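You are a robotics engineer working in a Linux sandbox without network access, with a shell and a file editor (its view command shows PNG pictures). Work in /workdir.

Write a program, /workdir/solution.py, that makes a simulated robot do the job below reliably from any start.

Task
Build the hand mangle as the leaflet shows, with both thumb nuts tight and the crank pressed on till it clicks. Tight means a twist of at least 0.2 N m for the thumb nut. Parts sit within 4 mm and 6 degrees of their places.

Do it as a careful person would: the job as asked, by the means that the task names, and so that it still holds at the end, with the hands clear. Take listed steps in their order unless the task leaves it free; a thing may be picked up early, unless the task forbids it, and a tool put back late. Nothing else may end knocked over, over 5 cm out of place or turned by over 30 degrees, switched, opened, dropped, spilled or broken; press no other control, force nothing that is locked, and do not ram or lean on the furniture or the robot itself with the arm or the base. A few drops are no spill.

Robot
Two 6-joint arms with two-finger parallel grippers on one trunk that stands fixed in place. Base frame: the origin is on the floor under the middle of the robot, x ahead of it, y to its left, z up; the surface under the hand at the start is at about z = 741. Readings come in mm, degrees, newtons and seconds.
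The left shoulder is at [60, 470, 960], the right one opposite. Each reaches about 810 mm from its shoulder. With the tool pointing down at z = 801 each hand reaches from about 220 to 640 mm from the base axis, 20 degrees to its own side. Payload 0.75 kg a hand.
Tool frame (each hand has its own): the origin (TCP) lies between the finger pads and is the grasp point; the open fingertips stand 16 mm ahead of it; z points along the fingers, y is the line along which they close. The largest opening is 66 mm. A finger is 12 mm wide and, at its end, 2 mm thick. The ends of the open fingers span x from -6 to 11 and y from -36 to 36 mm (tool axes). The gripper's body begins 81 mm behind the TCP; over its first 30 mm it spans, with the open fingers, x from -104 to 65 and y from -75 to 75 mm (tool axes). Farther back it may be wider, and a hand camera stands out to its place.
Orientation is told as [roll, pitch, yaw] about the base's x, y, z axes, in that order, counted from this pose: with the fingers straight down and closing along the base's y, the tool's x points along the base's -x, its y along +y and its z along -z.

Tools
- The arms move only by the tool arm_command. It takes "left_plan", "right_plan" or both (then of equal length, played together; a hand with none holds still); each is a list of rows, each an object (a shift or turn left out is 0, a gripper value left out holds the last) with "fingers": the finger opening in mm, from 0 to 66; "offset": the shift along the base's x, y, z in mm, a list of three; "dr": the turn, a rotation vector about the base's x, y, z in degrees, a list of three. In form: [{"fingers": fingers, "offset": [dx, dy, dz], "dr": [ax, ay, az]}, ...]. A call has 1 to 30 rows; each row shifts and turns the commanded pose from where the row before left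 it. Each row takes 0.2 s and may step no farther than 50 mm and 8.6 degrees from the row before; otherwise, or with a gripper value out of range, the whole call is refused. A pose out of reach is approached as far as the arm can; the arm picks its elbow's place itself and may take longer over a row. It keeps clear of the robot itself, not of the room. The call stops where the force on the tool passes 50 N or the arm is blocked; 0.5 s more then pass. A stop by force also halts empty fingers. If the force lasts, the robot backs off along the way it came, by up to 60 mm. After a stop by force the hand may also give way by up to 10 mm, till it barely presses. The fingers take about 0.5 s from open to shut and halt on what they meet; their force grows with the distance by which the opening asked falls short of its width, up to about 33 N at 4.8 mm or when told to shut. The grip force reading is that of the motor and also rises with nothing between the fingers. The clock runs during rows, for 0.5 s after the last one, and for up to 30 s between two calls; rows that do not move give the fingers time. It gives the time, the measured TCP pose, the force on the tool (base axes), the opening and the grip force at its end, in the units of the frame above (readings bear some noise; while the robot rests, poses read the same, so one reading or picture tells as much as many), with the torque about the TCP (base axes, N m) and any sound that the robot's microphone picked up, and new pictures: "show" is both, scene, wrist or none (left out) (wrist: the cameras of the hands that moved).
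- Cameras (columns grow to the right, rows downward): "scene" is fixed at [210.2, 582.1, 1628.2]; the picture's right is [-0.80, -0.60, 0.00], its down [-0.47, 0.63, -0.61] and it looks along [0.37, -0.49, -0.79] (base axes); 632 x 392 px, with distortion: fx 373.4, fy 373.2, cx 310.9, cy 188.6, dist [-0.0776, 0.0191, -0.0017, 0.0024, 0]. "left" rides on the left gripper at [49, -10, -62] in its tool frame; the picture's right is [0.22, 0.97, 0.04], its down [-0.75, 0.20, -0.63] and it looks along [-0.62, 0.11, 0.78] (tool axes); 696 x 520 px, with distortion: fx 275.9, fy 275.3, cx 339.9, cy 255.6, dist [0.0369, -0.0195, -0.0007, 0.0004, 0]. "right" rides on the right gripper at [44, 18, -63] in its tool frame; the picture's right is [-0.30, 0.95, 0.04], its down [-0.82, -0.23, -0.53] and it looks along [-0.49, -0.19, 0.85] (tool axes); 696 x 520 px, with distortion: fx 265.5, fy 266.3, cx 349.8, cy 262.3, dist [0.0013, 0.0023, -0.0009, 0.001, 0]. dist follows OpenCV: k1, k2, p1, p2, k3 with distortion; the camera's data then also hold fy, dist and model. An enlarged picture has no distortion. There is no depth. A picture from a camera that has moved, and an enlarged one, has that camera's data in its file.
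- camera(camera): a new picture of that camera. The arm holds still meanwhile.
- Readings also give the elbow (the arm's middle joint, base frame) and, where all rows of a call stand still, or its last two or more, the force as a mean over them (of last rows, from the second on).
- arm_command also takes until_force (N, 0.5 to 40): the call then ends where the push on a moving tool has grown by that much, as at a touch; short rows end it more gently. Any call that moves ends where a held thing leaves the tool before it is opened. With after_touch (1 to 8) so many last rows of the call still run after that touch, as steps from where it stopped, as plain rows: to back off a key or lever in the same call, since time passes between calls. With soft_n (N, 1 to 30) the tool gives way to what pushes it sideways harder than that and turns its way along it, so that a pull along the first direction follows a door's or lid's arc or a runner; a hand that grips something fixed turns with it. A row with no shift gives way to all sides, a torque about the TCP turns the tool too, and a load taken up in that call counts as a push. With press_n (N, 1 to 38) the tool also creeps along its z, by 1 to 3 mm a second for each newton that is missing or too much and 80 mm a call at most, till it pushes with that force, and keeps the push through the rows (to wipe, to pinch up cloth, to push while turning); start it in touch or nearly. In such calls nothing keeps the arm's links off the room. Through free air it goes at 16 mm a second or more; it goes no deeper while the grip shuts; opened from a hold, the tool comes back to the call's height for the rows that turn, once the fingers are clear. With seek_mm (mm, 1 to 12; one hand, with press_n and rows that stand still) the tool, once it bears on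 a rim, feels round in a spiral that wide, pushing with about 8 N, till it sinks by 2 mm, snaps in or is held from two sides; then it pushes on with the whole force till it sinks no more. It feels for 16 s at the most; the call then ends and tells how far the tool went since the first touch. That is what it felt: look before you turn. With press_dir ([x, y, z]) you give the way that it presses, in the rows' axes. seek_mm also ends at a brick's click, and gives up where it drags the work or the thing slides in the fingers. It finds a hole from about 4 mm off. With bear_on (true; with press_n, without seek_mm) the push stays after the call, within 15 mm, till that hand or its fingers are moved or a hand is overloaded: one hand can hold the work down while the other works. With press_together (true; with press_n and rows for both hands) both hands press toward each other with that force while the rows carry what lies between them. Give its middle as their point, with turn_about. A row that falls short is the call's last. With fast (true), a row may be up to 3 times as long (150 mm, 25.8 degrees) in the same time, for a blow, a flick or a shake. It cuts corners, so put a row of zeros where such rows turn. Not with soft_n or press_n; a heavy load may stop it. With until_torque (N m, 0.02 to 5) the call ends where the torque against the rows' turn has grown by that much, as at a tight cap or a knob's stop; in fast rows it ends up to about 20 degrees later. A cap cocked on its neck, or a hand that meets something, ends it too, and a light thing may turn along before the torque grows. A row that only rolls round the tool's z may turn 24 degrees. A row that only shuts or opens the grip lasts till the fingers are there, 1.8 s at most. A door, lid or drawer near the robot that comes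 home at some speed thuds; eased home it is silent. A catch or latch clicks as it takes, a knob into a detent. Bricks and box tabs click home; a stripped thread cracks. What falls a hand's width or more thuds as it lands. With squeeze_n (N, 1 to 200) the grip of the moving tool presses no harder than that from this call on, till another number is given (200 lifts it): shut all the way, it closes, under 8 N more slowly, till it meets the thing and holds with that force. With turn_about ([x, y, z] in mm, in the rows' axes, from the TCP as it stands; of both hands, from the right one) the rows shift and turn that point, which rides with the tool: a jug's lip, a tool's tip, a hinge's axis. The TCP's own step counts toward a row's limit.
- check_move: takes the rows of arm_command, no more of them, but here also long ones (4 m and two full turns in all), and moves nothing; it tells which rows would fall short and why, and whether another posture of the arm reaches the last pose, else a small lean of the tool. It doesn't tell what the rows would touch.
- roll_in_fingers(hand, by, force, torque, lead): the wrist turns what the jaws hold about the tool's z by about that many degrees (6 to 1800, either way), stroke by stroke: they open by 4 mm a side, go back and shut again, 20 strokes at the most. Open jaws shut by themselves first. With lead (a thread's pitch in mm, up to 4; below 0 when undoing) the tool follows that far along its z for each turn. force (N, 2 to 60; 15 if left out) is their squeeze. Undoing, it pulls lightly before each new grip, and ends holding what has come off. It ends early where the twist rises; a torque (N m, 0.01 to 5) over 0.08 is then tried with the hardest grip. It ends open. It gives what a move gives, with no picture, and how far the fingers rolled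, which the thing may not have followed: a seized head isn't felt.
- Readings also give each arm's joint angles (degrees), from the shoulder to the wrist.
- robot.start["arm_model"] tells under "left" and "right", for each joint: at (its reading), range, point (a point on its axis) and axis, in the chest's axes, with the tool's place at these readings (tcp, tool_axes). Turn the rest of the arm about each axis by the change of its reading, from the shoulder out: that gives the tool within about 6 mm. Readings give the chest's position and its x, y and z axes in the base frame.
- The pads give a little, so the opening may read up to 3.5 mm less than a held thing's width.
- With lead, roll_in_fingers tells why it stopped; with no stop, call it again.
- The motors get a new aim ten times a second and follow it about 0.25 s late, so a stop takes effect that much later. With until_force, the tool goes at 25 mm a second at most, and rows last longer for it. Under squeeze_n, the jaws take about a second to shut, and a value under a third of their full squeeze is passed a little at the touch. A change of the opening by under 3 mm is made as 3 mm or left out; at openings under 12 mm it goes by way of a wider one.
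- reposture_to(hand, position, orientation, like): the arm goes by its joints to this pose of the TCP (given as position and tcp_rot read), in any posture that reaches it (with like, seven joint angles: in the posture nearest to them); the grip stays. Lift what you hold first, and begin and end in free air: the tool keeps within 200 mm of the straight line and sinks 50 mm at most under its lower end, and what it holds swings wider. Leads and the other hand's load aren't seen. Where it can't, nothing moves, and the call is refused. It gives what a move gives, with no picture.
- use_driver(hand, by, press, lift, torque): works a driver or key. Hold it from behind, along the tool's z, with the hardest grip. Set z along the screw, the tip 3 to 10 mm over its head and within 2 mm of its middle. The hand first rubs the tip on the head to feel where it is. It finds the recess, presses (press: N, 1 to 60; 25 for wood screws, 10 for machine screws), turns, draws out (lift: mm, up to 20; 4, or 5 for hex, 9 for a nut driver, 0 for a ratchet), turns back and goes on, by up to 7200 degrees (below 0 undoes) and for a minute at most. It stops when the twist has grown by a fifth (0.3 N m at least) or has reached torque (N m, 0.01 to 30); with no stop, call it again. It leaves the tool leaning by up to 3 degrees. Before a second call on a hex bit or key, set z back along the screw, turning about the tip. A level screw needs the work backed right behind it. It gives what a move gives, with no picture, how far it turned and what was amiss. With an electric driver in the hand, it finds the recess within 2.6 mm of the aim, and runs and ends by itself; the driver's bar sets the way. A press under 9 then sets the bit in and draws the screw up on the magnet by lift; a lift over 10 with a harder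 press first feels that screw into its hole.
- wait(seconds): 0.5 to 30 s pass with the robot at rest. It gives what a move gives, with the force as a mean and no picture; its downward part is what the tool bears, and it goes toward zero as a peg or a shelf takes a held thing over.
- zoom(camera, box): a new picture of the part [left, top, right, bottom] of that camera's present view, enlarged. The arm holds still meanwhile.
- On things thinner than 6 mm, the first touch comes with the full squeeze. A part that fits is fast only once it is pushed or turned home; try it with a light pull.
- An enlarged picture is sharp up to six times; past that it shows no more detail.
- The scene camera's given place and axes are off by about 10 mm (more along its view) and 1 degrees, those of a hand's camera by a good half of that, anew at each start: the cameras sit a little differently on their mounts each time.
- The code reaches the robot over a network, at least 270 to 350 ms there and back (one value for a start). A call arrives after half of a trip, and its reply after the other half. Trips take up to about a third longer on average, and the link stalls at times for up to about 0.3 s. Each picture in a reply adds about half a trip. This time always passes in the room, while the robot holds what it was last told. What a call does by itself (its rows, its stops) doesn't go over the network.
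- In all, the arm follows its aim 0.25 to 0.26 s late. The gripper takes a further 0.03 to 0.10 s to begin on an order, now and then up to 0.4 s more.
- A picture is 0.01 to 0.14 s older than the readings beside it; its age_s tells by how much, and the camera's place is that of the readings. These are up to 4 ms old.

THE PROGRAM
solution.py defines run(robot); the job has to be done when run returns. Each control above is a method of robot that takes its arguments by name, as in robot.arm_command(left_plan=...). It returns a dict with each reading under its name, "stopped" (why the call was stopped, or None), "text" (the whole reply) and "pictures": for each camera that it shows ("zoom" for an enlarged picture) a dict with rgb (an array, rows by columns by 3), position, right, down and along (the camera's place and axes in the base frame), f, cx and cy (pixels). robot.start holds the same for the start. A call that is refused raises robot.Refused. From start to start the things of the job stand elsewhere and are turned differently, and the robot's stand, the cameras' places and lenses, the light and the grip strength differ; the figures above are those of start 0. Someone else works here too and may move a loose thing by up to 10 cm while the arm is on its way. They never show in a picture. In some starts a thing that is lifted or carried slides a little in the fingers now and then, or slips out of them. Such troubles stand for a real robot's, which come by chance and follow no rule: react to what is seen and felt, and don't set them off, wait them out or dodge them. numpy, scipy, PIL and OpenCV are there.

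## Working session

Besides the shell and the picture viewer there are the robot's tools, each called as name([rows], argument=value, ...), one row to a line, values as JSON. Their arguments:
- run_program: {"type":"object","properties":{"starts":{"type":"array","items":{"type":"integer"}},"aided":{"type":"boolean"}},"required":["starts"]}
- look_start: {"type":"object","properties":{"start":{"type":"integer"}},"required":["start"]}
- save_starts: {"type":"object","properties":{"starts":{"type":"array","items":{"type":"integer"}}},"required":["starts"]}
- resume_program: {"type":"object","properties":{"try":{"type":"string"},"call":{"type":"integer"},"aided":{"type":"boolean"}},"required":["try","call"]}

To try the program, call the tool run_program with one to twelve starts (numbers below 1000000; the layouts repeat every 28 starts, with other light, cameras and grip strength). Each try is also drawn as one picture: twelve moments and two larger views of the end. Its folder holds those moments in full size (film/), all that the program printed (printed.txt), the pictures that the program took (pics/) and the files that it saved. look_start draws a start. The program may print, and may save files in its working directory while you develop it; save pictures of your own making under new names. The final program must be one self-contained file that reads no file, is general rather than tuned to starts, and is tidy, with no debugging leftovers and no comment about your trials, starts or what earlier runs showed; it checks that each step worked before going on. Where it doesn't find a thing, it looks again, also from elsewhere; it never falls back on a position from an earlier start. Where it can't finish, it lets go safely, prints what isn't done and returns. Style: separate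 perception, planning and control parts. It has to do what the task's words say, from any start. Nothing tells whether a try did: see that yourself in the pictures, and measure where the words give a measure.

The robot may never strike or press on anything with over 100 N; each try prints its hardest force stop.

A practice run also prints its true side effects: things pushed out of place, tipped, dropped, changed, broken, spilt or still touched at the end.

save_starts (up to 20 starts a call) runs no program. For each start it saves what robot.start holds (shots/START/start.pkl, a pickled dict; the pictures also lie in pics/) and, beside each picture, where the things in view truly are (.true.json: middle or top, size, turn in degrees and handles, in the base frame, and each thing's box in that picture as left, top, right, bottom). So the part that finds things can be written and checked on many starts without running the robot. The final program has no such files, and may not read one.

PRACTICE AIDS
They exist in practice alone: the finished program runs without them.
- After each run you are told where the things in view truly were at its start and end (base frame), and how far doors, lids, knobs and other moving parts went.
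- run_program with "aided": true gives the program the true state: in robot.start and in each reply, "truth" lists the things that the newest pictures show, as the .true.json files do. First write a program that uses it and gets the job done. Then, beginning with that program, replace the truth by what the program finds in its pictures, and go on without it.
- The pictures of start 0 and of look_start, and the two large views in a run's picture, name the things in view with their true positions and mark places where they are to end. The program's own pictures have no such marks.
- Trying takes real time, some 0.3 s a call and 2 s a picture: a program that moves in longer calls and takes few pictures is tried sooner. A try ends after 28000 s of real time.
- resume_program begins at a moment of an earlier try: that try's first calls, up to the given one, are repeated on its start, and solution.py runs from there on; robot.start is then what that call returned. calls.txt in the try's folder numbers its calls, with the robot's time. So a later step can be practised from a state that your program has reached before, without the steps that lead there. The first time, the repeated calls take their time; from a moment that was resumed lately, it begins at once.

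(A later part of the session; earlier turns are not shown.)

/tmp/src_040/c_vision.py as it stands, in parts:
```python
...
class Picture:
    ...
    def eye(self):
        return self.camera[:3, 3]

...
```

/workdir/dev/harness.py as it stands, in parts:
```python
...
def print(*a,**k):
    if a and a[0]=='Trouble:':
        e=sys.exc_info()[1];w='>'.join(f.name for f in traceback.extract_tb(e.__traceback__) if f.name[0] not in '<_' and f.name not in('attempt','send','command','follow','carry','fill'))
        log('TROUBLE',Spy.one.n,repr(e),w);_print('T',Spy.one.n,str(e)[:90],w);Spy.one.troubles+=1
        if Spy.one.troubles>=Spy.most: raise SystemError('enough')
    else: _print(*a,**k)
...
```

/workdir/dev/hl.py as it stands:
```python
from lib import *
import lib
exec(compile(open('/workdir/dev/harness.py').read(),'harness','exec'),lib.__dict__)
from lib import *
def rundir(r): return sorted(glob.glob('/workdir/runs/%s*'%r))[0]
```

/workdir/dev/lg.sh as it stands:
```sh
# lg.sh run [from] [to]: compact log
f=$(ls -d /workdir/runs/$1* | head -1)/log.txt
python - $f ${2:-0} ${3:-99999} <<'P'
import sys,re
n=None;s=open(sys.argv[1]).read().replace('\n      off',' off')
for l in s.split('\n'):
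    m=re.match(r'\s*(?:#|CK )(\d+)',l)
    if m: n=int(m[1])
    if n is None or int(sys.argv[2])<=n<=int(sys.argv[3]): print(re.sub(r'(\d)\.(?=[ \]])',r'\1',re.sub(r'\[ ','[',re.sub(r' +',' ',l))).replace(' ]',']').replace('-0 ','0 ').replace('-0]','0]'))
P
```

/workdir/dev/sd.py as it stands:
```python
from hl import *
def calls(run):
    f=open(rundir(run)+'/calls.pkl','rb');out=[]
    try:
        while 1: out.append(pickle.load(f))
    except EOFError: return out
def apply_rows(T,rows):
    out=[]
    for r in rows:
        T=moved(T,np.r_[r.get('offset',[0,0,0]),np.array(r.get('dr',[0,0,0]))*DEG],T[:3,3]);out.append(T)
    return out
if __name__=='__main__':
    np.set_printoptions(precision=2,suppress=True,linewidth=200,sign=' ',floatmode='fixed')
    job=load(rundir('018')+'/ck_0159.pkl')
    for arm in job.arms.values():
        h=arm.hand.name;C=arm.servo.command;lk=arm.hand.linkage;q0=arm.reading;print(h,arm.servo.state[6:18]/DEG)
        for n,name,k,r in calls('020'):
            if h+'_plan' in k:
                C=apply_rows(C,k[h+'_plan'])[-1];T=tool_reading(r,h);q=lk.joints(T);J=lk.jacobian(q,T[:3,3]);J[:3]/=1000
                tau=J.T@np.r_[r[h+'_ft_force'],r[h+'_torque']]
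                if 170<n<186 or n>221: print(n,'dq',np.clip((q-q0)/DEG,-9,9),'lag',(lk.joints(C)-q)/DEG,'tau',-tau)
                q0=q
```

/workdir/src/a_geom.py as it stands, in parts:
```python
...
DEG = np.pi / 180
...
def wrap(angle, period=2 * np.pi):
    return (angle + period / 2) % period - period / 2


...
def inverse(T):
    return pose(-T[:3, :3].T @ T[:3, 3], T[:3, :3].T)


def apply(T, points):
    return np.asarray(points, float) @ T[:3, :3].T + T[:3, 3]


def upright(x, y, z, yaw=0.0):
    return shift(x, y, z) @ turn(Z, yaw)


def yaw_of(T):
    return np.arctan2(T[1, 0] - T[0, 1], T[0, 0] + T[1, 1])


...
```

View /workdir/m.png

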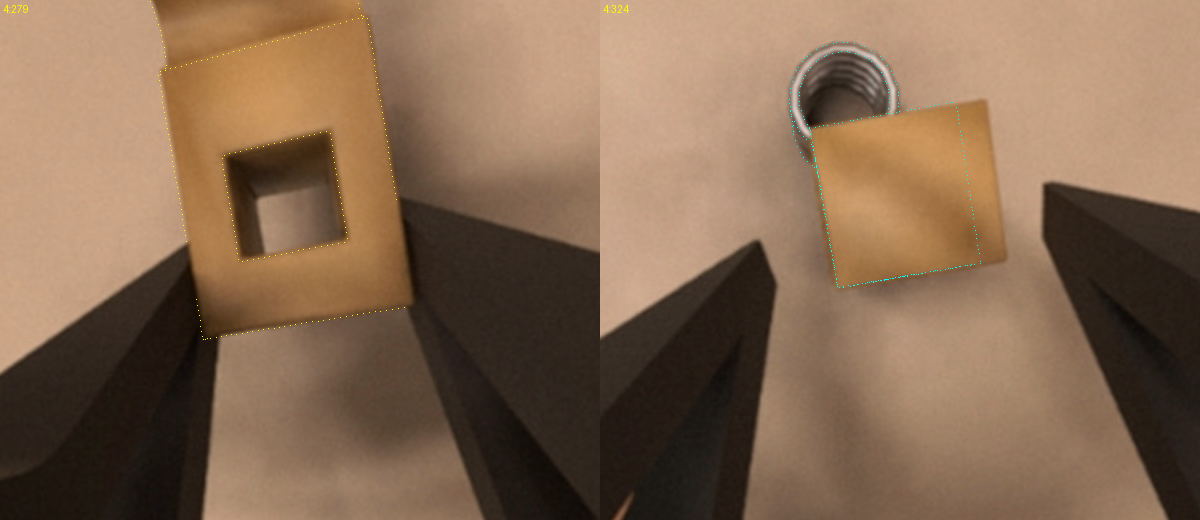

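```bash
cd /workdir/dev; cat > f.sh <<'E'
# f.sh run from to [from to ...]
r=$1; shift; while [ $# -gt 0 ]; do bash /workdir/dev/lg.sh $r $1 $2 | cut -c1-${W:-130} | grep -vE "^ #[0-9]+ [LR][0-9]+ z[0-9]+ F-?[0-9]+ *$|^CK|^TROU" | sed -E "s/'stopped': 'stopped in //; s/; the commanded.*//; s/ e\([-0-9,]*\)| e\?//"; shift 2; echo; done
E
bash f.sh 041_start7 313 345;  bash f.sh 041_start13 284 303
```

```text
 #313 L5 z821 F-10 off 3.0,0.4,4.4
 #314 long* 90/350 d0.9,0.2 | short 79/277 | bar 80/221
PUT long left pinch (0, 0, 0) skew [0 0] lean 7/31 from [537.8 432.9 813] to [469.2 65.3 824.3] seat t633
 #316 base 66>65/334 | long* 84/353
 #318 base 71>73/249 | long* 89/351 | post 89/91 | pan 87/153 | beech 83/32 d0.9,0.4
 #319 L2 z846 F-1 off -0.1,-1.4,1.2
 #320 L2 z833 F-1 off -0.5,-0.5,2.4
 #321 L2 z830 F7 off 0.5,-0.5,7.4 r1.0
 #322 L3 z830 F11 off 0.6,-0.4,7.5 r0.9
 #323 base 64/210 | long* 80/357 d0.3,0.8 | post 84/93 | pan 67/141 | beech 77/79
 arrived False h 3.7 [-0.2 0.8 3.7 0.8 -0.9 -0.2]
 #324 L2 z830 F-3 off 2.4,-0.5,7.6 r1.3
 #325 base 69/209 | long* 82/358 | post 89/91 | pan 68/144 | beech 78/81
 arrived False h 4.0 [-0.5 -1.1 4 0.7 -0.8 0.6]
 #326 L4 z830 F11 off -1.9,-1.8,7.7
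 #327 base 65/166 d3.5,0.2 | long* 83/357 | post 85/86 d0.9,0.1 | pan 56/144 | beech 76/81
 arrived False h 3.5 [3.1 2.4 3.6 0.3 -0.6 -0.4]
 #328 L5 z829 F-2 off 0.5,-7.2,6.6 r1.9
 #329 base 74/209 | long* 78>77/354 | pan 64/143 | beech 47/90
 arrived False h 2.7 [-3.2 -4.5 2.6 1.1 -0.1 -0.9]
 arrived False h 2.7 [-3.2 -4.5 2.6 1.1 -0.1 -0.9]
 #330 L4 z843 F-10 off -3.1,2.5,-10.2 r1.2
 #331 base 75/213 d1.1,0.1 | long* 81/356 d0.3,1.1 | post 88/85 | pan 72/225 d0.3,1.8 | beech 74/61
PUT long left pinch (0, 0, 0) skew [0 0] lean 30/31 from [467.9 68.4 841.3] to [469.7 65.1 824.2] seat t657
 #332 base 74>75/212 | long* 82/355 | post 88/85 | pan 79/223 d0.2,0.9 | beech 76/60
 #334 base 75>76/218 | long* 80/355 | post 90/82 | pan 68/226 | beech 80/55
 #335 L2 z833 F-2 off -1.2,1.0,-2.2
 #336 L2 z828 F7 off 0.2,-0.4,5.9
 #337 L1 z828 F6 off 0.4,-0.6,5.9
 #338 base 74/200 | long* 82/348 | post 87/83 | pan 71/215 | beech 79/119
 arrived True h 1.8 [0.4 0.5 1.8 0.4 0.5 -0.3]
 arrived True h 1.8 [0.4 0.5 1.8 0.4 0.5 -0.3]
 #340 L1 z829 F-4 w49.5 
 #341 L6 z879 F-4 off 0.6,0.5,0.7
 #342 base 75/246 | long 86/345 d1.7,0.3 | post 86/218 | pan 81/230 | beech 75/144
 seated [1 0.4 1.1 0 0.3 -0.2]
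PICK red right pinch (0, -36, 34) skew [0 0] lean 7/7 from [548.1 -219.8 752.7] to [328 28 746.8] table t678
 #344 R1 z1098 F2 w44.0 

 #284 L1 z781 F4 w43.4 
 #285 L12 z781 F-8 off -0.5,-1.8,-5.5
 #286 L5 z822 F-11 off 3.8,-1.0,7.5 r0.9
 #287 long* 90/277 | short 81/403 | bar 87/259
PUT long left pinch (0, 0, 0) skew [0 0] lean 0/29 from [570.3 403.5 812.7] to [466.6 57.7 820.7] seat t543
 #289 base 52>89/125 d10.2,6.3 | long* 80/277
 #291 base 44>74/234 d10.5,6.4 | long* 80/275 | post 88/80 d2.7,0.5 | pan 92/207 | beech 85/61 d0.2,1.0
 #292 L3 z841 F-2 off 0.4,2.0,-0.4
 #293 L3 z830 F4 off 1.5,2.9,5.0 r0.7
 #294 L1 z830 F5 off 1.6,2.7,6.3 r0.8
 #295 L3 z831 F12 off 1.8,2.5,6.4 r0.9
 #296 base 79/266 | long* 77/281 d0.5,1.1 | post 84/32 d0.8,0.2 | pan 87/206 | beech 78/27
 arrived False h 2.0 [-2.2 1.2 2 0.8 1.5 0.1]
 #297 L2 z830 F3 off 4.3,4.9,5.7 r0.9
 #298 base 78/260 | long* 78/286 | post 86/33 | pan 84/208 | beech 75/30
 arrived False h 1.7 [-1.6 1.3 1.8 0.5 1.5 0.1]
 #299 L2 z830 F2 off 7.6,7.1,5.9 r1.2
 #300 base 78/251 | long* 78/287 d0.3,0.8 | post 87/34 | pan 87/215 | beech 75/35
 arrived False h 1.9 [-1.7 1.2 2 0.9 1.5 0.1]
 #301 L2 z830 F2 off 10.2,9.9,5.6 r1.4
 #302 base 77/244 | long* 77>76/290 | post 85/35 | pan 87/220 | beech 79/32
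 arrived False h 1.7 [-1.4 1.3 1.8 0.7 1.5 0.1]
 arrived False h 1.7 [-1.4 1.3 1.8 0.7 1.5 0.1]
 #303 L4 z842 F-10 off -2.7,4.0,-12.6 r1.4
```

```bash
cd /workdir/dev; cat > tr.py <<'E'
"tr.py run names calls: truth against the base"
from sd import *
C={n:r for n,name,k,r in calls(sys.argv[1]) if r.get('truth')}
for n in map(int,sys.argv[3:]):
    L=C[n]['truth'];b=[x for x in L if 'base' in x['name']]
    B=upright(*np.array(b[0]['centre'])-(0,0,48.5),b[0]['yaw']*DEG) if b else np.eye(4)
    print(n,b and (b[0]['centre'],b[0]['yaw']),*['%s%s y%d'%(x['name'][:4],apply(inverse(B),x['centre']).round(1),wrap(x['yaw']-yaw_of(B)/DEG,90).round()) for x in L if any(s in x['name'] for s in sys.argv[2].split(','))])
E
python tr.py 041_start7 long,beech 318 323 325 327 329 338 342; python tr.py 041_start13 long,beech 291 296 302 311 317 326; bash f.sh 041_start13 304 334 | grep -E "arriv|off|seat"
```

```text
318 ([457.0, 69.0, 796.0], -107.0) long[ 16.    9.1 106.5] y0 beec[-116.6   18.7   61.5] y0 beec[116.3  19.9  61.5] y-2
323 ([457.0, 69.0, 796.0], -107.0) long[14.7  6.6 80.5] y1 beec[-116.9   19.7   61.5] y0 beec[116.3  19.9  62.5] y-2
325 ([457.0, 69.0, 796.0], -107.0) long[14.3  4.4 80.5] y1 beec[-117.2   17.5   62.5] y1 beec[115.3  19.6  62.5] y-1
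327 ([461.0, 65.0, 796.0], -107.0) long[15.7  6.9 80.5] y1 beec[-116.9   19.7   61.5] y0 beec[117.2  20.2  61.5] y-1
329 ([459.0, 68.0, 796.0], -107.0) long[11.8  2.6 79.5] y0 beec[-117.5   18.4   62.5] y0 beec[115.9  17.7  62.5] y0
338 ([459.0, 68.0, 796.0], -107.0) long[16.   5.9 78.5] y0 beec[-117.8   19.4   61.5] y-1 beec[117.2  20.2  61.5] y0
342 ([459.0, 68.0, 796.0], -107.0) long[16.   5.9 78.5] y0 beec[-117.8   19.4   61.5] y-1 beec[117.2  20.2  61.5] y0
291 ([456.0, 63.0, 792.0], -97.0) long[ 11.9   9.5 101.5] y-4 beec[116.4  20.3  61.5] y-2 beec[-117.2   18.9   61.5] y0
296 ([456.0, 63.0, 792.0], -97.0) long[10.3  6.3 79.5] y0 beec[116.4  20.3  61.5] y1 beec[-116.2   19.    61.5] y2
302 ([456.0, 63.0, 792.0], -97.0) long[11.3  6.4 79.5] y0 beec[117.4  20.5  61.5] y1 beec[-116.1   18.    61.5] y3
311 ([456.0, 63.0, 792.0], -97.0) long[ 9.6  4.2 79.5] y0 beec[117.4  20.5  61.5] y1 beec[-115.9   17.    62.5] y1
317 ([456.0, 63.0, 792.0], -97.0) long[14.3  6.8 79.5] y0 beec[117.4  20.5  61.5] y1 beec[-115.1   18.1   61.5] y6
326 ([456.0, 63.0, 792.0], -97.0) long[12.4  5.6 79.5] y0 beec[117.4  20.5  61.5] y1 beec[-115.1   18.1   61.5] y5
PUT long left pinch (0, 0, 0) skew [0 0] lean 28/30 from [464.2 63.1 835.6] to [466.1 57.6 820.6] seat t565
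 #308 L3 z831 F2 off -0.8,3.8,-1.3 r1.0
 #309 L2 z830 F11 off 0.5,2.9,6.4 r0.9
 #310 L1 z830 F11 off 0.7,2.8,6.4 r0.9
 arrived False h 2.3 [-2.5 0 2.4 0.4 1.5 0]
 #312 L2 z829 F13 off 2.4,5.1,6.3 r0.8
 arrived False h 2.3 [-1.2 1.5 2.3 0.2 1.5 0.3]
 #314 L3 z829 F-2 off 6.8,3.8,6.4 r1.8
 arrived False h 2.3 [0.1 -0.5 2.3 1.2 1.4 -0.8]
 #316 L7 z828 F13 off -8.1,-7.0,6.0 r1.0
 arrived False h 2.3 [1.1 2.1 2.2 0.5 1.3 0]
 arrived False h 2.3 [1.1 2.1 2.2 0.5 1.3 0]
 #318 L4 z844 F-10 off -1.8,4.7,-8.8 r0.9
PUT long left pinch (0, 0, 0) skew [0 0] lean 29/30 from [464.2 62.7 839.1] to [466.2 57.5 820.6] seat t583
 #323 L2 z833 F0 off -0.8,0.6,0.1
 #324 L2 z828 F8 off 1.7,0.5,6.6 r0.9
 #325 L1 z828 F7 off 1.8,0.3,6.5 r1.0
 arrived False h 2.4 [-0.5 1 2.4 0.7 1.4 0]
 #327 L2 z828 F-2 off 4.2,1.5,6.2 r1.4
 arrived False h 2.3 [-0.9 -0.4 2.4 0.8 1.2 -0.7]
 #329 L4 z825 F9 off -1.3,3.5,3.6
 arrived True h -0.3 [2.8 2.1 -0.4 -0.3 0.2 0.1]
 arrived True h -0.3 [2.8 2.1 -0.4 -0.3 0.2 0.1]
 #333 L6 z882 F-3 off 3.8,-0.7,4.7
```

```bash
cd /workdir; wc -l src/*.py; df -h /workdir | tail -1; ls runs | tail -12; cat dev/mk.py; cat dev/x2.py
```

```text
   255 src/a_geom.py
   148 src/b1_robot.py
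   291 src/b2_parts.py
   260 src/c_vision.py
   118 src/d_estimate.py
   156 src/e2_hand.py
   300 src/e3_scene.py
   108 src/e_detect.py
   153 src/f1_plan.py
   265 src/f2_plan.py
    97 src/f3_route.py
    86 src/g1_servo.py
   118 src/g2_arm.py
   284 src/h1_skills.py
    56 src/h2_fasten.py
   190 src/i_job.py
  2885 total
/dev/vda        252G  4.4G   77G   6% /
036_start2
037_start2
038_start2
039_start2
040_start2
041_start0
041_start1
041_start13
041_start3
041_start4
041_start5
041_start7
"mk.py script.py [checkpoint]: builds a practice solution.py"
import sys,glob
src='\n\n'.join(open(f).read() for f in sorted(glob.glob('/workdir/src/*.py')))
ck=glob.glob('/workdir/runs/%s*/ck_%04d.pkl'%(sys.argv[2],int(sys.argv[3])))[0] if len(sys.argv)>2 else None
s=src+'\n'+open('/workdir/dev/harness.py').read()+'\n'+open(sys.argv[1]).read()+'\ndef run(robot): harness(robot,script,%r)\n'%ck
compile(s,'s','exec');open('/workdir/solution.py','w').write(s)
Spy.most=6
def script(job):
    job.build();job.stand_clear()
```

```bash
cd /workdir; cat src/i_job.py src/h1_skills.py
```

```text
# =============================================================================
# The job
# =============================================================================

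VIEWS = {'right': [(290, -490, 1070, -140, 5, 130), (450, -560, 1100, -180, 0, 90), (350, -100, 1070, -30, 35, 170),
                   (390, -140, 1060, -10, 30, -20), (440, 0, 1040, 100, 40, 150), (560, -170, 1100, 60, 30, 140),
                   (520, -230, 1040, 110, 50, -160), (400, -270, 1050, 60, 50, -170), (340, -340, 1080, -80, 10, -170)],
         'left': [(500, 480, 1060, 110, 5, -150), (500, 140, 1040, 30, 40, 140), (380, 120, 1030, 60, 25, 170),
                  (350, 0, 1030, -30, 40, 0), (390, 130, 1050, -100, 45, -120), (480, 190, 1080, -90, 50, 170),
                  (290, 430, 1100, -80, 50, -110)]}


class Job:
    def __init__(self, robot):
        self.scene, self.steps, self.arms = Scene(robot.start), leaflet_steps(), {}
        for hand in self.scene.hands.values():
            self.arms[hand] = Arm(robot, self.scene, hand, self.arms.values())
        self.lost = True

    def arm_for(self, hand):
        """This hand's arm, with the other one out of its way."""
        for arm in self.arms.values():
            if arm.hand is not hand:
                arm.park()
        return self.arms[hand]

    def tour(self, hand):
        """Pictures of the whole table from a hand's camera."""
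        arm, pictures = self.arm_for(hand), []
        arm.park()
        arm.fingers(WIDEST)
        for view in VIEWS[hand.name]:
            arm.travel(leaning(*view))
            pictures.append(arm.robot.camera(camera=hand.name)['pictures'][hand.name])
        arm.park()
        return pictures

    def survey(self):
        """Finds the base, the parts and the table; later on, finds again what has moved."""
        scene, first, shots = self.scene, len(self.scene.things) < 2, []
        for hand in reversed(self.arms):
            if not hand.held:
                pictures = self.tour(hand)
                if first:
                    hand.align_camera(pictures)
                shots += [Shot(hand, data) for data in pictures]
        (scene.explore if first else scene.recheck)(shots)
        for hand, arm in self.arms.items():
            hand.follow(arm.reading)

    def carry(self, thing, *demands):
        """Takes a part and puts it down again, as the first carry of its plan says; returns False if there is no plan."""
        for _ in range(7):
            carries = plan_carries(self.scene, thing, *demands)
            if not carries:
                break
            arm = self.arm_for(carries[0].hand)
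            if not thing.holder:
                pick(arm, thing, carries[0])
            elif carries[0].stop.giver:
                hand_over(arm, self.arms[carries[1].hand], thing, *carries[:2])
            else:
                put(arm, thing, carries[0])
                return True
        if carries or thing.holder:
            raise Trouble(f'no hand gets a useful hold of the {thing.kind.name}')
        return False

    def pairs(self):
        """The empty seats in their order, each with the part that is to go there, or None."""
        pairs = []
        for step in self.steps:
            seats = [seat for seat in step if not self.scene.part_in(seat)]
            parts = [thing for thing in self.scene.things if thing.kind is step[0].kind and thing.loose]
            pairs += zip(seats, sorted(parts, key=lambda thing: (not thing.holder, -thing.middle[1])) + [None, None])
        return pairs

    def lay_out(self, site, blocking=(), lanes=()):
        """Moves the blocking parts out of some lanes, and those that the mangle would wall in if it were built on this site."""
        scene, pairs = self.scene, [pair for pair in self.pairs() if pair[1]]
        for seat, thing in pairs:
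            before = itertools.takewhile(lambda other: other is not seat, itertools.chain(*self.steps))
            built = BASE.shape.placed(site) + [solid for other in before for solid in other.kind.shape.placed(site @ other.place)]
            bare = Room(scene, *(other for other in scene.things if other.kind not in FIXTURES), extra=built)
            later = Access(scene, thing, bare).cost
            if thing in blocking or (later > 4 and later > Access(scene, thing, Room(scene, thing)).cost + 3):
                self.carry(thing, seat_stops(site, seat), [*built, *lanes], bare)

    def make_room(self):
        """Slides the base into good reach."""
        base = self.scene.the(BASE)
        site, blocking = plan_base_shift(self.scene)
        if not np.allclose(site, base.pose, atol=5):
            self.lay_out(site, blocking, [base_lane(base.pose, site)])
            slide_base(list(self.arms.values()), self.scene, site)

    def clear_way(self, thing):
        """Moves the parts that keep the hands from a thing."""
        scene = self.scene
        access = Access(scene, thing, Room(scene, *scene.lying()))
        blocking = [other for other in scene.lying() if other is not thing and access.barred_by(other.solids)]
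        if not blocking:
            raise Lost(f'no hand can bring the {thing.kind.name} to its place')
        self.lay_out(scene.the(BASE).pose, blocking, [Solid(np.r_[access.balls[:, :3], corners(thing.middle - 50, thing.middle + 50)])])

    def fill(self, seat):
        for _ in range(7):
            if self.scene.part_in(seat):
                return
            thing = dict(self.pairs())[seat]
            if thing is None:
                raise Lost(f"the {seat.kind.name} isn't to be seen")
            if not self.carry(thing, seat_stops(self.scene.the(BASE).pose, seat)):
                self.clear_way(thing)
        raise Trouble(f"the {seat.kind.name} doesn't get nearer to its place")

    def tighten(self, nut):
        hand, stroke = plan_stroke(self.scene, nut)
        screw_down(self.arm_for(hand), nut, stroke)

    def hang(self, crank):
        for _ in range(6):
            if abs(swing_of(crank)) < 3.5 * DEG:
                return
            carry, angle = plan_swing(self.scene, crank)
            swing(self.arm_for(carry.hand), crank, carry, angle)
        raise Trouble("the crank doesn't hang down")

    def free_hands(self, wholly):
        """Lets go of all but a carried part, and of that too if asked or if it isn't seen in the fingers."""
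        for hand, arm in self.arms.items():
            if hand.emptied:
                self.scene.drop(hand)
            if arm.shut and not hand.held:
                let_go(arm, min(hand.opening + 14, WIDEST))
        for hand, arm in self.arms.items():
            if hand.held and (wholly or not self.scene.find_in_hand(arm.snap())):
                self.lost = True
                lay_aside(self.arm_for(hand))

    def attempt(self, action, *arguments, tries=7):
        """Does something, and after a trouble puts things right and tries again; returns whether it has worked."""
        for number in range(tries):
            try:
                self.free_hands(wholly=number % 3 == 0)
                if self.lost:
                    self.survey()
                    self.lost = False
                action(*arguments)
                return True
            except Trouble as trouble:
                print('Trouble:', trouble)
                self.lost |= isinstance(trouble, Lost)
        return False

    def build(self):
        """Goes through the leaflet's steps, as far as they can be done."""
        self.attempt(self.make_room, tries=4)
        for step in self.steps:
            self.attempt(lambda: self.lay_out(self.scene.the(BASE).pose), tries=2)
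            if not all(self.attempt(self.fill, seat) for seat in step):
                return
            for part in map(self.scene.part_in, step):
                if part.kind in (NUT, CRANK):
                    self.attempt(self.tighten if part.kind is NUT else self.hang, part, tries=4)

    def stand_clear(self):
        for action in (lambda: self.free_hands(wholly=True), *(arm.park for arm in self.arms.values())):
            try:
                action()
            except Trouble as trouble:
                print('Trouble:', trouble)

    def undone(self):
        for seat in itertools.chain(*self.steps):
            part = self.scene.part_in(seat)
            if not part or (part.kind is not CRANK and part.misfit > 1.5):
                yield f"a {seat.kind.name} isn't in its place"
            elif part.kind is NUT and not part.fast:
                yield "a thumb nut isn't tight"


def run(robot):
    job = Job(robot)
    try:
        job.build()
    finally:
        job.stand_clear()
        undone = list(job.undone())
        print('Not done: ' + '; '.join(undone) if undone else 'The mangle is built.')
# =============================================================================
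# Control: taking and putting parts
# =============================================================================

PRESS = 4.0


def reach_for(arm, thing, carry, tolerance=1.0):
    """Brings the open fingers round a thing, looking at it on the way; returns False if it lies otherwise than planned for."""
    hand, planned = arm.hand, carry.tool(thing.pose)
    arm.fingers(carry.source.opening(carry.pinch))
    arm.travel(planned @ shift(z=-STANDOFF))
    arm.scene.unsettle(thing, 0.15)
    for back in (30, 0):
        arm.look(thing)
        change = twist_between(planned, carry.tool(thing.pose), planned[:3, 3])
        if max(norm(change[:3]) / 8, norm(change[3:]) / (6 * DEG)) > tolerance:
            return False
        if back:
            arm.glide(carry.tool(thing.pose) @ shift(z=-back))
    tool = carry.tool(thing.pose)
    on_floor = Room(arm.scene).clearance(hand, tool[None], hand.bulk())[1][0] < 1.5
    arm.push(shift(z=-2.0 * on_floor) @ tool)
    if norm((hand.tool.pose - tool)[:3, 3]) > 5:
        arm.push(tool @ shift(z=-STANDOFF), pace=15)
        raise Trouble(f'the fingers are held up on their way round the {thing.kind.name}')
    return True


def grip(arm, thing, carry):
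    """Shuts the fingers, and makes sure that they stop at the thing's width."""
    arm.fingers(0)
    if not -5 < arm.hand.opening - carry.pinch.width < 2:
        width = arm.hand.opening
        let_go(arm, carry.source.opening(carry.pinch))
        arm.scene.unsettle(thing, 0.5)
        raise Trouble(f'the fingers close to {width:.0f} mm on the {thing.kind.name}')


def let_go(arm, opening):
    arm.fingers(opening)
    arm.servo.carry(0)
    arm.glide(arm.aim @ shift(z=-20), arm.aim @ shift(z=-STANDOFF + 15), pace=12)


def pick(arm, thing, carry):
    """Takes a part up; a roller that lies too far out for the shoulder is first drawn nearer."""
    if not reach_for(arm, thing, carry):
        return
    grip(arm, thing, carry)
    arm.scene.grasp(arm.hand, thing, carry.grip, carry.pinch)
    overload = arm.hand.linkage.burden(arm.reading, thing.kind.mass) - 0.92
    if overload > 0.015:
        axle, tool = thing.pose[:3, :3] @ thing.kind.axle * (1, 1, 0), arm.hand.tool.pose
        inward = axle * np.sign(axle @ (arm.hand.linkage.shoulder - tool[:3, 3]))
        arm.push(shift(z=6) @ tool, shift(*6 * Z + 600 * overload * inward) @ tool)
    arm.servo.carry(thing.kind.mass)
    way = carry.source.way
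    arm.glide(shift(*way + HEADROOM * unit(way)) @ arm.hand.tool.pose, pace=9)
    arm.look(thing)


def hand_over(giver, taker, thing, give, take):
    """Passes a held part from hand to hand in the air."""
    giver.travel(give.goal @ inverse(thing.local))
    giver.look(thing)
    take = replace(take, grip=inverse(give.goal) @ take.source.pose @ take.grip, source=replace(take.source, pose=give.goal))
    if reach_for(taker, thing, take, 2.5):
        grip(taker, thing, take)
        giver.hand.held = None
        taker.scene.grasp(taker.hand, thing, take.grip, take.pinch)
        taker.servo.carry(thing.kind.mass)
        let_go(giver, give.stop.opening(give.pinch))
        taker.look(thing)


class Track:
    """The line along which a held part goes to its goal, as the newest estimate has it."""

    def __init__(self, scene, thing, carry):
        self.thing, self.seat = thing, carry.stop.seat
        self.anchor = scene.the(BASE) if self.seat else scene.top
        self.goal = inverse(self.anchor.pose) @ carry.goal
        self.length = norm(carry.stop.way)
        self.up = unit(carry.stop.way @ self.anchor.pose[:3, :3])
        entry = thing.kind.shape.placed(shift(*carry.stop.way) @ carry.goal)
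        self.mates, self.guides, self.aside = np.zeros((0, 3)), [], np.zeros(3)
        for other in scene.things:
            if self.seat and other.kind is (self.seat.guide or BASE) and not other.loose:
                near = np.min([solid.distance(other.skin) for solid in entry], 0) < 12
                self.mates = np.r_[self.mates, other.skin[near]]
                if other.seat and near.any():
                    self.guides.append((other, other.kind.shape.skin[near].mean(0)))

    def part(self, height):
        """The part's pose at a height over its goal; at the entry it follows the guides, which stand a little loose."""
        offsets = [apply(guide.local, point) - apply(guide.kind.alike(guide.seat.place, guide.local), point) for guide, point in self.guides]
        offset = self.aside + (np.mean(offsets, 0) * np.clip(height / self.length, 0, 1) if offsets else 0)
        return self.anchor.pose @ shift(*offset + (height - offset @ self.up) * self.up) @ self.goal

    def tool(self, height):
        return self.part(height) @ inverse(self.thing.local)

    @property
    def onward(self):
        return -self.anchor.pose[:3, :3] @ self.up

    def height(self):
        return (apply(inverse(self.anchor.pose), self.thing.middle) - apply(self.goal, self.thing.kind.shape.middle)) @ self.up

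    def arrived(self):
        if not self.seat:
            return self.height() < 3.5
        gaps = apply(self.part(0) - self.thing.pose, self.thing.kind.shape.vertices) @ self.onward
        return self.thing.fast if self.thing.kind is CRANK else max(self.height(), gaps.max() - 1.5) < self.seat.spare

    def offset(self):
        """The shift that would bring the part's middle onto the line."""
        return apply(self.part(self.height()), self.thing.kind.shape.middle) - self.thing.middle

    def miss(self):
        """How far the part is beside the line, at its farthest point."""
        return norm(apply(self.thing.pose - self.part(self.height()), self.thing.kind.shape.vertices), axis=1).max()


def bring_over(arm, track):
    """Brings a held part over its entry, with a look at the base and one at the entry on the way."""
    scene, thing, height = arm.scene, track.thing, track.length + HEADROOM
    wanted = (thing, scene.the(BASE)) if track.seat else (thing,)
    if track.seat:
        scene.sway()
        arm.travel(track.tool(height), short_by=120)
        arm.look(*wanted)
        if thing.kind not in ROLLERS:
            arm.travel(plan_vantage(scene, arm.shot, track.tool(height), track.mates))
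            arm.look(*wanted)
    arm.travel(track.tool(height))
    arm.look(*wanted)


def line_up(arm, track, height):
    """Brings a held part onto its line at some height."""
    for _ in range(3):
        arm.run_up(track.tool(height), track.onward)
        arm.look(track.thing)
        if track.miss() < 0.9 + track.thing.kind.shape.radius / 100:
            break


def descend(arm, track):
    """Lowers a held part in short steps till it is held up."""
    top = track.height()
    while True:
        before = track.height()
        aim = max(before - min(11 + 0.4 * (top - before), 30), -PRESS) if track.seat else -PRESS
        arm.push(track.tool(aim))
        if aim == -PRESS or before - track.height() < 0.55 * (before - aim):
            return


def lower(arm, track):
    """Lowers a held part into its seat; where it is held up, lifts it a little and tries beside the line."""
    u, v = across(track.up)
    height = track.length
    for track.aside in (0 * u, 0 * u, 1.8 * u, -1.8 * u, 1.8 * v, -1.8 * v):
        line_up(arm, track, height + 4)
        descend(arm, track)
        arm.look(track.thing)
        if track.arrived():
            break
        height = min(track.height() + 3, track.length)


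def bed_in(arm, track):
    """Lays a roller on its bearings, and slides it till it lies in their grooves with its collars between them."""
    descend(arm, track)
    arm.servo.carry(0)
    for overshoot in (0, 4, 8, 12):
        arm.push(shift(*overshoot * unit(track.offset())) @ track.tool(-PRESS), pace=3)
        arm.look(track.thing)
        if track.arrived():
            break


def press_on(arm, track):
    """Pushes the crank onto its axle, harder each time, till it clicks."""
    arm.clicked = False
    for force in (11, 14, 18, 23):
        line_up(arm, track, track.length + 4)
        descend(arm, track)
        if not arm.clicked:
            arm.seek(track.onward, force)
        arm.scene.unsettle(arm.scene.the(BASE), force / 50)
        arm.look(track.thing)
        if arm.clicked:
            track.thing.fast = True
            break


def leave(arm, track, opening):
    """Lets go of a held part at the end of its line."""
    thing, seat = track.thing, track.seat
    drops = seat and thing.kind not in (NUT, CRANK)
    rest = thing.kind.alike(track.anchor.pose @ seat.place, thing.pose) if drops else thing.pose if seat else track.part(0)
    arm.scene.release(arm.hand, rest, seat)
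    arm.relax()
    let_go(arm, opening)


def check_seat(arm, thing):
    """Looks at a part that has been put in its seat, from elsewhere too if in doubt; one that doesn't sit right counts as loose."""
    seen = not arm.scene.observe(arm.snap(), thing)
    for view in plan_views(arm.scene, arm.hand, thing, 170, 2 * (not seen or thing.misfit > 1)):
        arm.travel(view)
        arm.scene.unsettle(thing, 0.3)
        seen |= not arm.scene.observe(arm.snap(), thing)
    if not seen or thing.misfit > 1.3:
        thing.seat = None
        raise (Trouble if seen else Lost)(f"the {thing.kind.name} doesn't sit in its place")


def put(arm, thing, carry):
    """Brings a held part to its seat or to a place on the table; if it doesn't go in, it is drawn out again."""
    track = Track(arm.scene, thing, carry)
    bring_over(arm, track)
    try:
        ({LONG_ROLLER: bed_in, SHORT_ROLLER: bed_in, CRANK: press_on}.get(thing.kind, lower) if track.seat else descend)(arm, track)
        if not track.arrived():
            raise (Trouble if track.seat else Lost)(f"the {thing.kind.name} doesn't go into its place")
    except Trouble:
        if not arm.hand.emptied:
            arm.push(track.tool(track.length + HEADROOM), pace=10)
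            raise
    leave(arm, track, carry.stop.opening(carry.pinch))
    if track.seat and not thing.fast:
        check_seat(arm, thing)
    else:
        arm.look(thing)


def lay_aside(arm):
    """Puts the held part down on the table by feel alone."""
    carry = plan_aside(arm.scene, arm.hand.held)
    track = Track(arm.scene, arm.hand.held, carry)
    arm.travel(track.tool(track.length + HEADROOM))
    descend(arm, track)
    leave(arm, track, carry.stop.opening(carry.pinch))


def slide_base(arms, scene, goal):
    """Slides the base over the table with both hands."""
    base = scene.the(BASE)
    carries = plan_base_grips(scene, goal)
    if not all(reach_for(arm, base, carry) for arm, carry in zip(arms, carries)):
        raise Trouble('the base has been moved')
    for arm, carry in zip(arms, carries):
        grip(arm, base, carry)
    holds = [inverse(base.pose) @ arm.hand.tool.pose for arm in arms]
    aim = base.pose
    for _ in range(5):
        lag = twist_between(base.pose, goal, base.pose[:3, 3])
        if norm(lag[:3]) < 5 and abs(lag[5]) < 3 * DEG:
            break
        aim = moved(aim, lag, aim[:3, 3])
        if norm((aim - goal)[:3, 3]) > 50:
            break
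        push_together(arms, [aim @ hold for hold in holds])
        left, right = (arm.hand.tool.pose[:3, 3] for arm in arms)
        was_left, was_right = ((base.pose @ hold)[:3, 3] for hold in holds)
        change = np.r_[(left + right - was_left - was_right)[:2] / 2, 0, 0, 0, np.cross(unit(was_right - was_left), unit(right - left))[2]]
        base.local = inverse(scene.top.pose) @ moved(base.pose, change, (was_left + was_right) / 2)
    scene.unsettle(base, 0.5)
    push_together(arms, [arm.hand.tool.pose for arm in arms])
    for arm, carry in zip(arms, carries):
        let_go(arm, carry.stop.opening(carry.pinch))
        arm.look(base)


def push_together(arms, tools):
    """Moves both hands to their poses in one call."""
    count = min(int(max(norm((tool - arm.aim)[:3, 3]) for arm, tool in zip(arms, tools)) / 7) + 2, Arm.ROWS)
    plans = {arm.hand.name + '_plan': arm.servo.rows(arm.line([blend(arm.aim, tool, (step + 1) / count) for step in range(count)], 45))
             for arm, tool in zip(arms, tools)}
    arms[0].command(plans)
```

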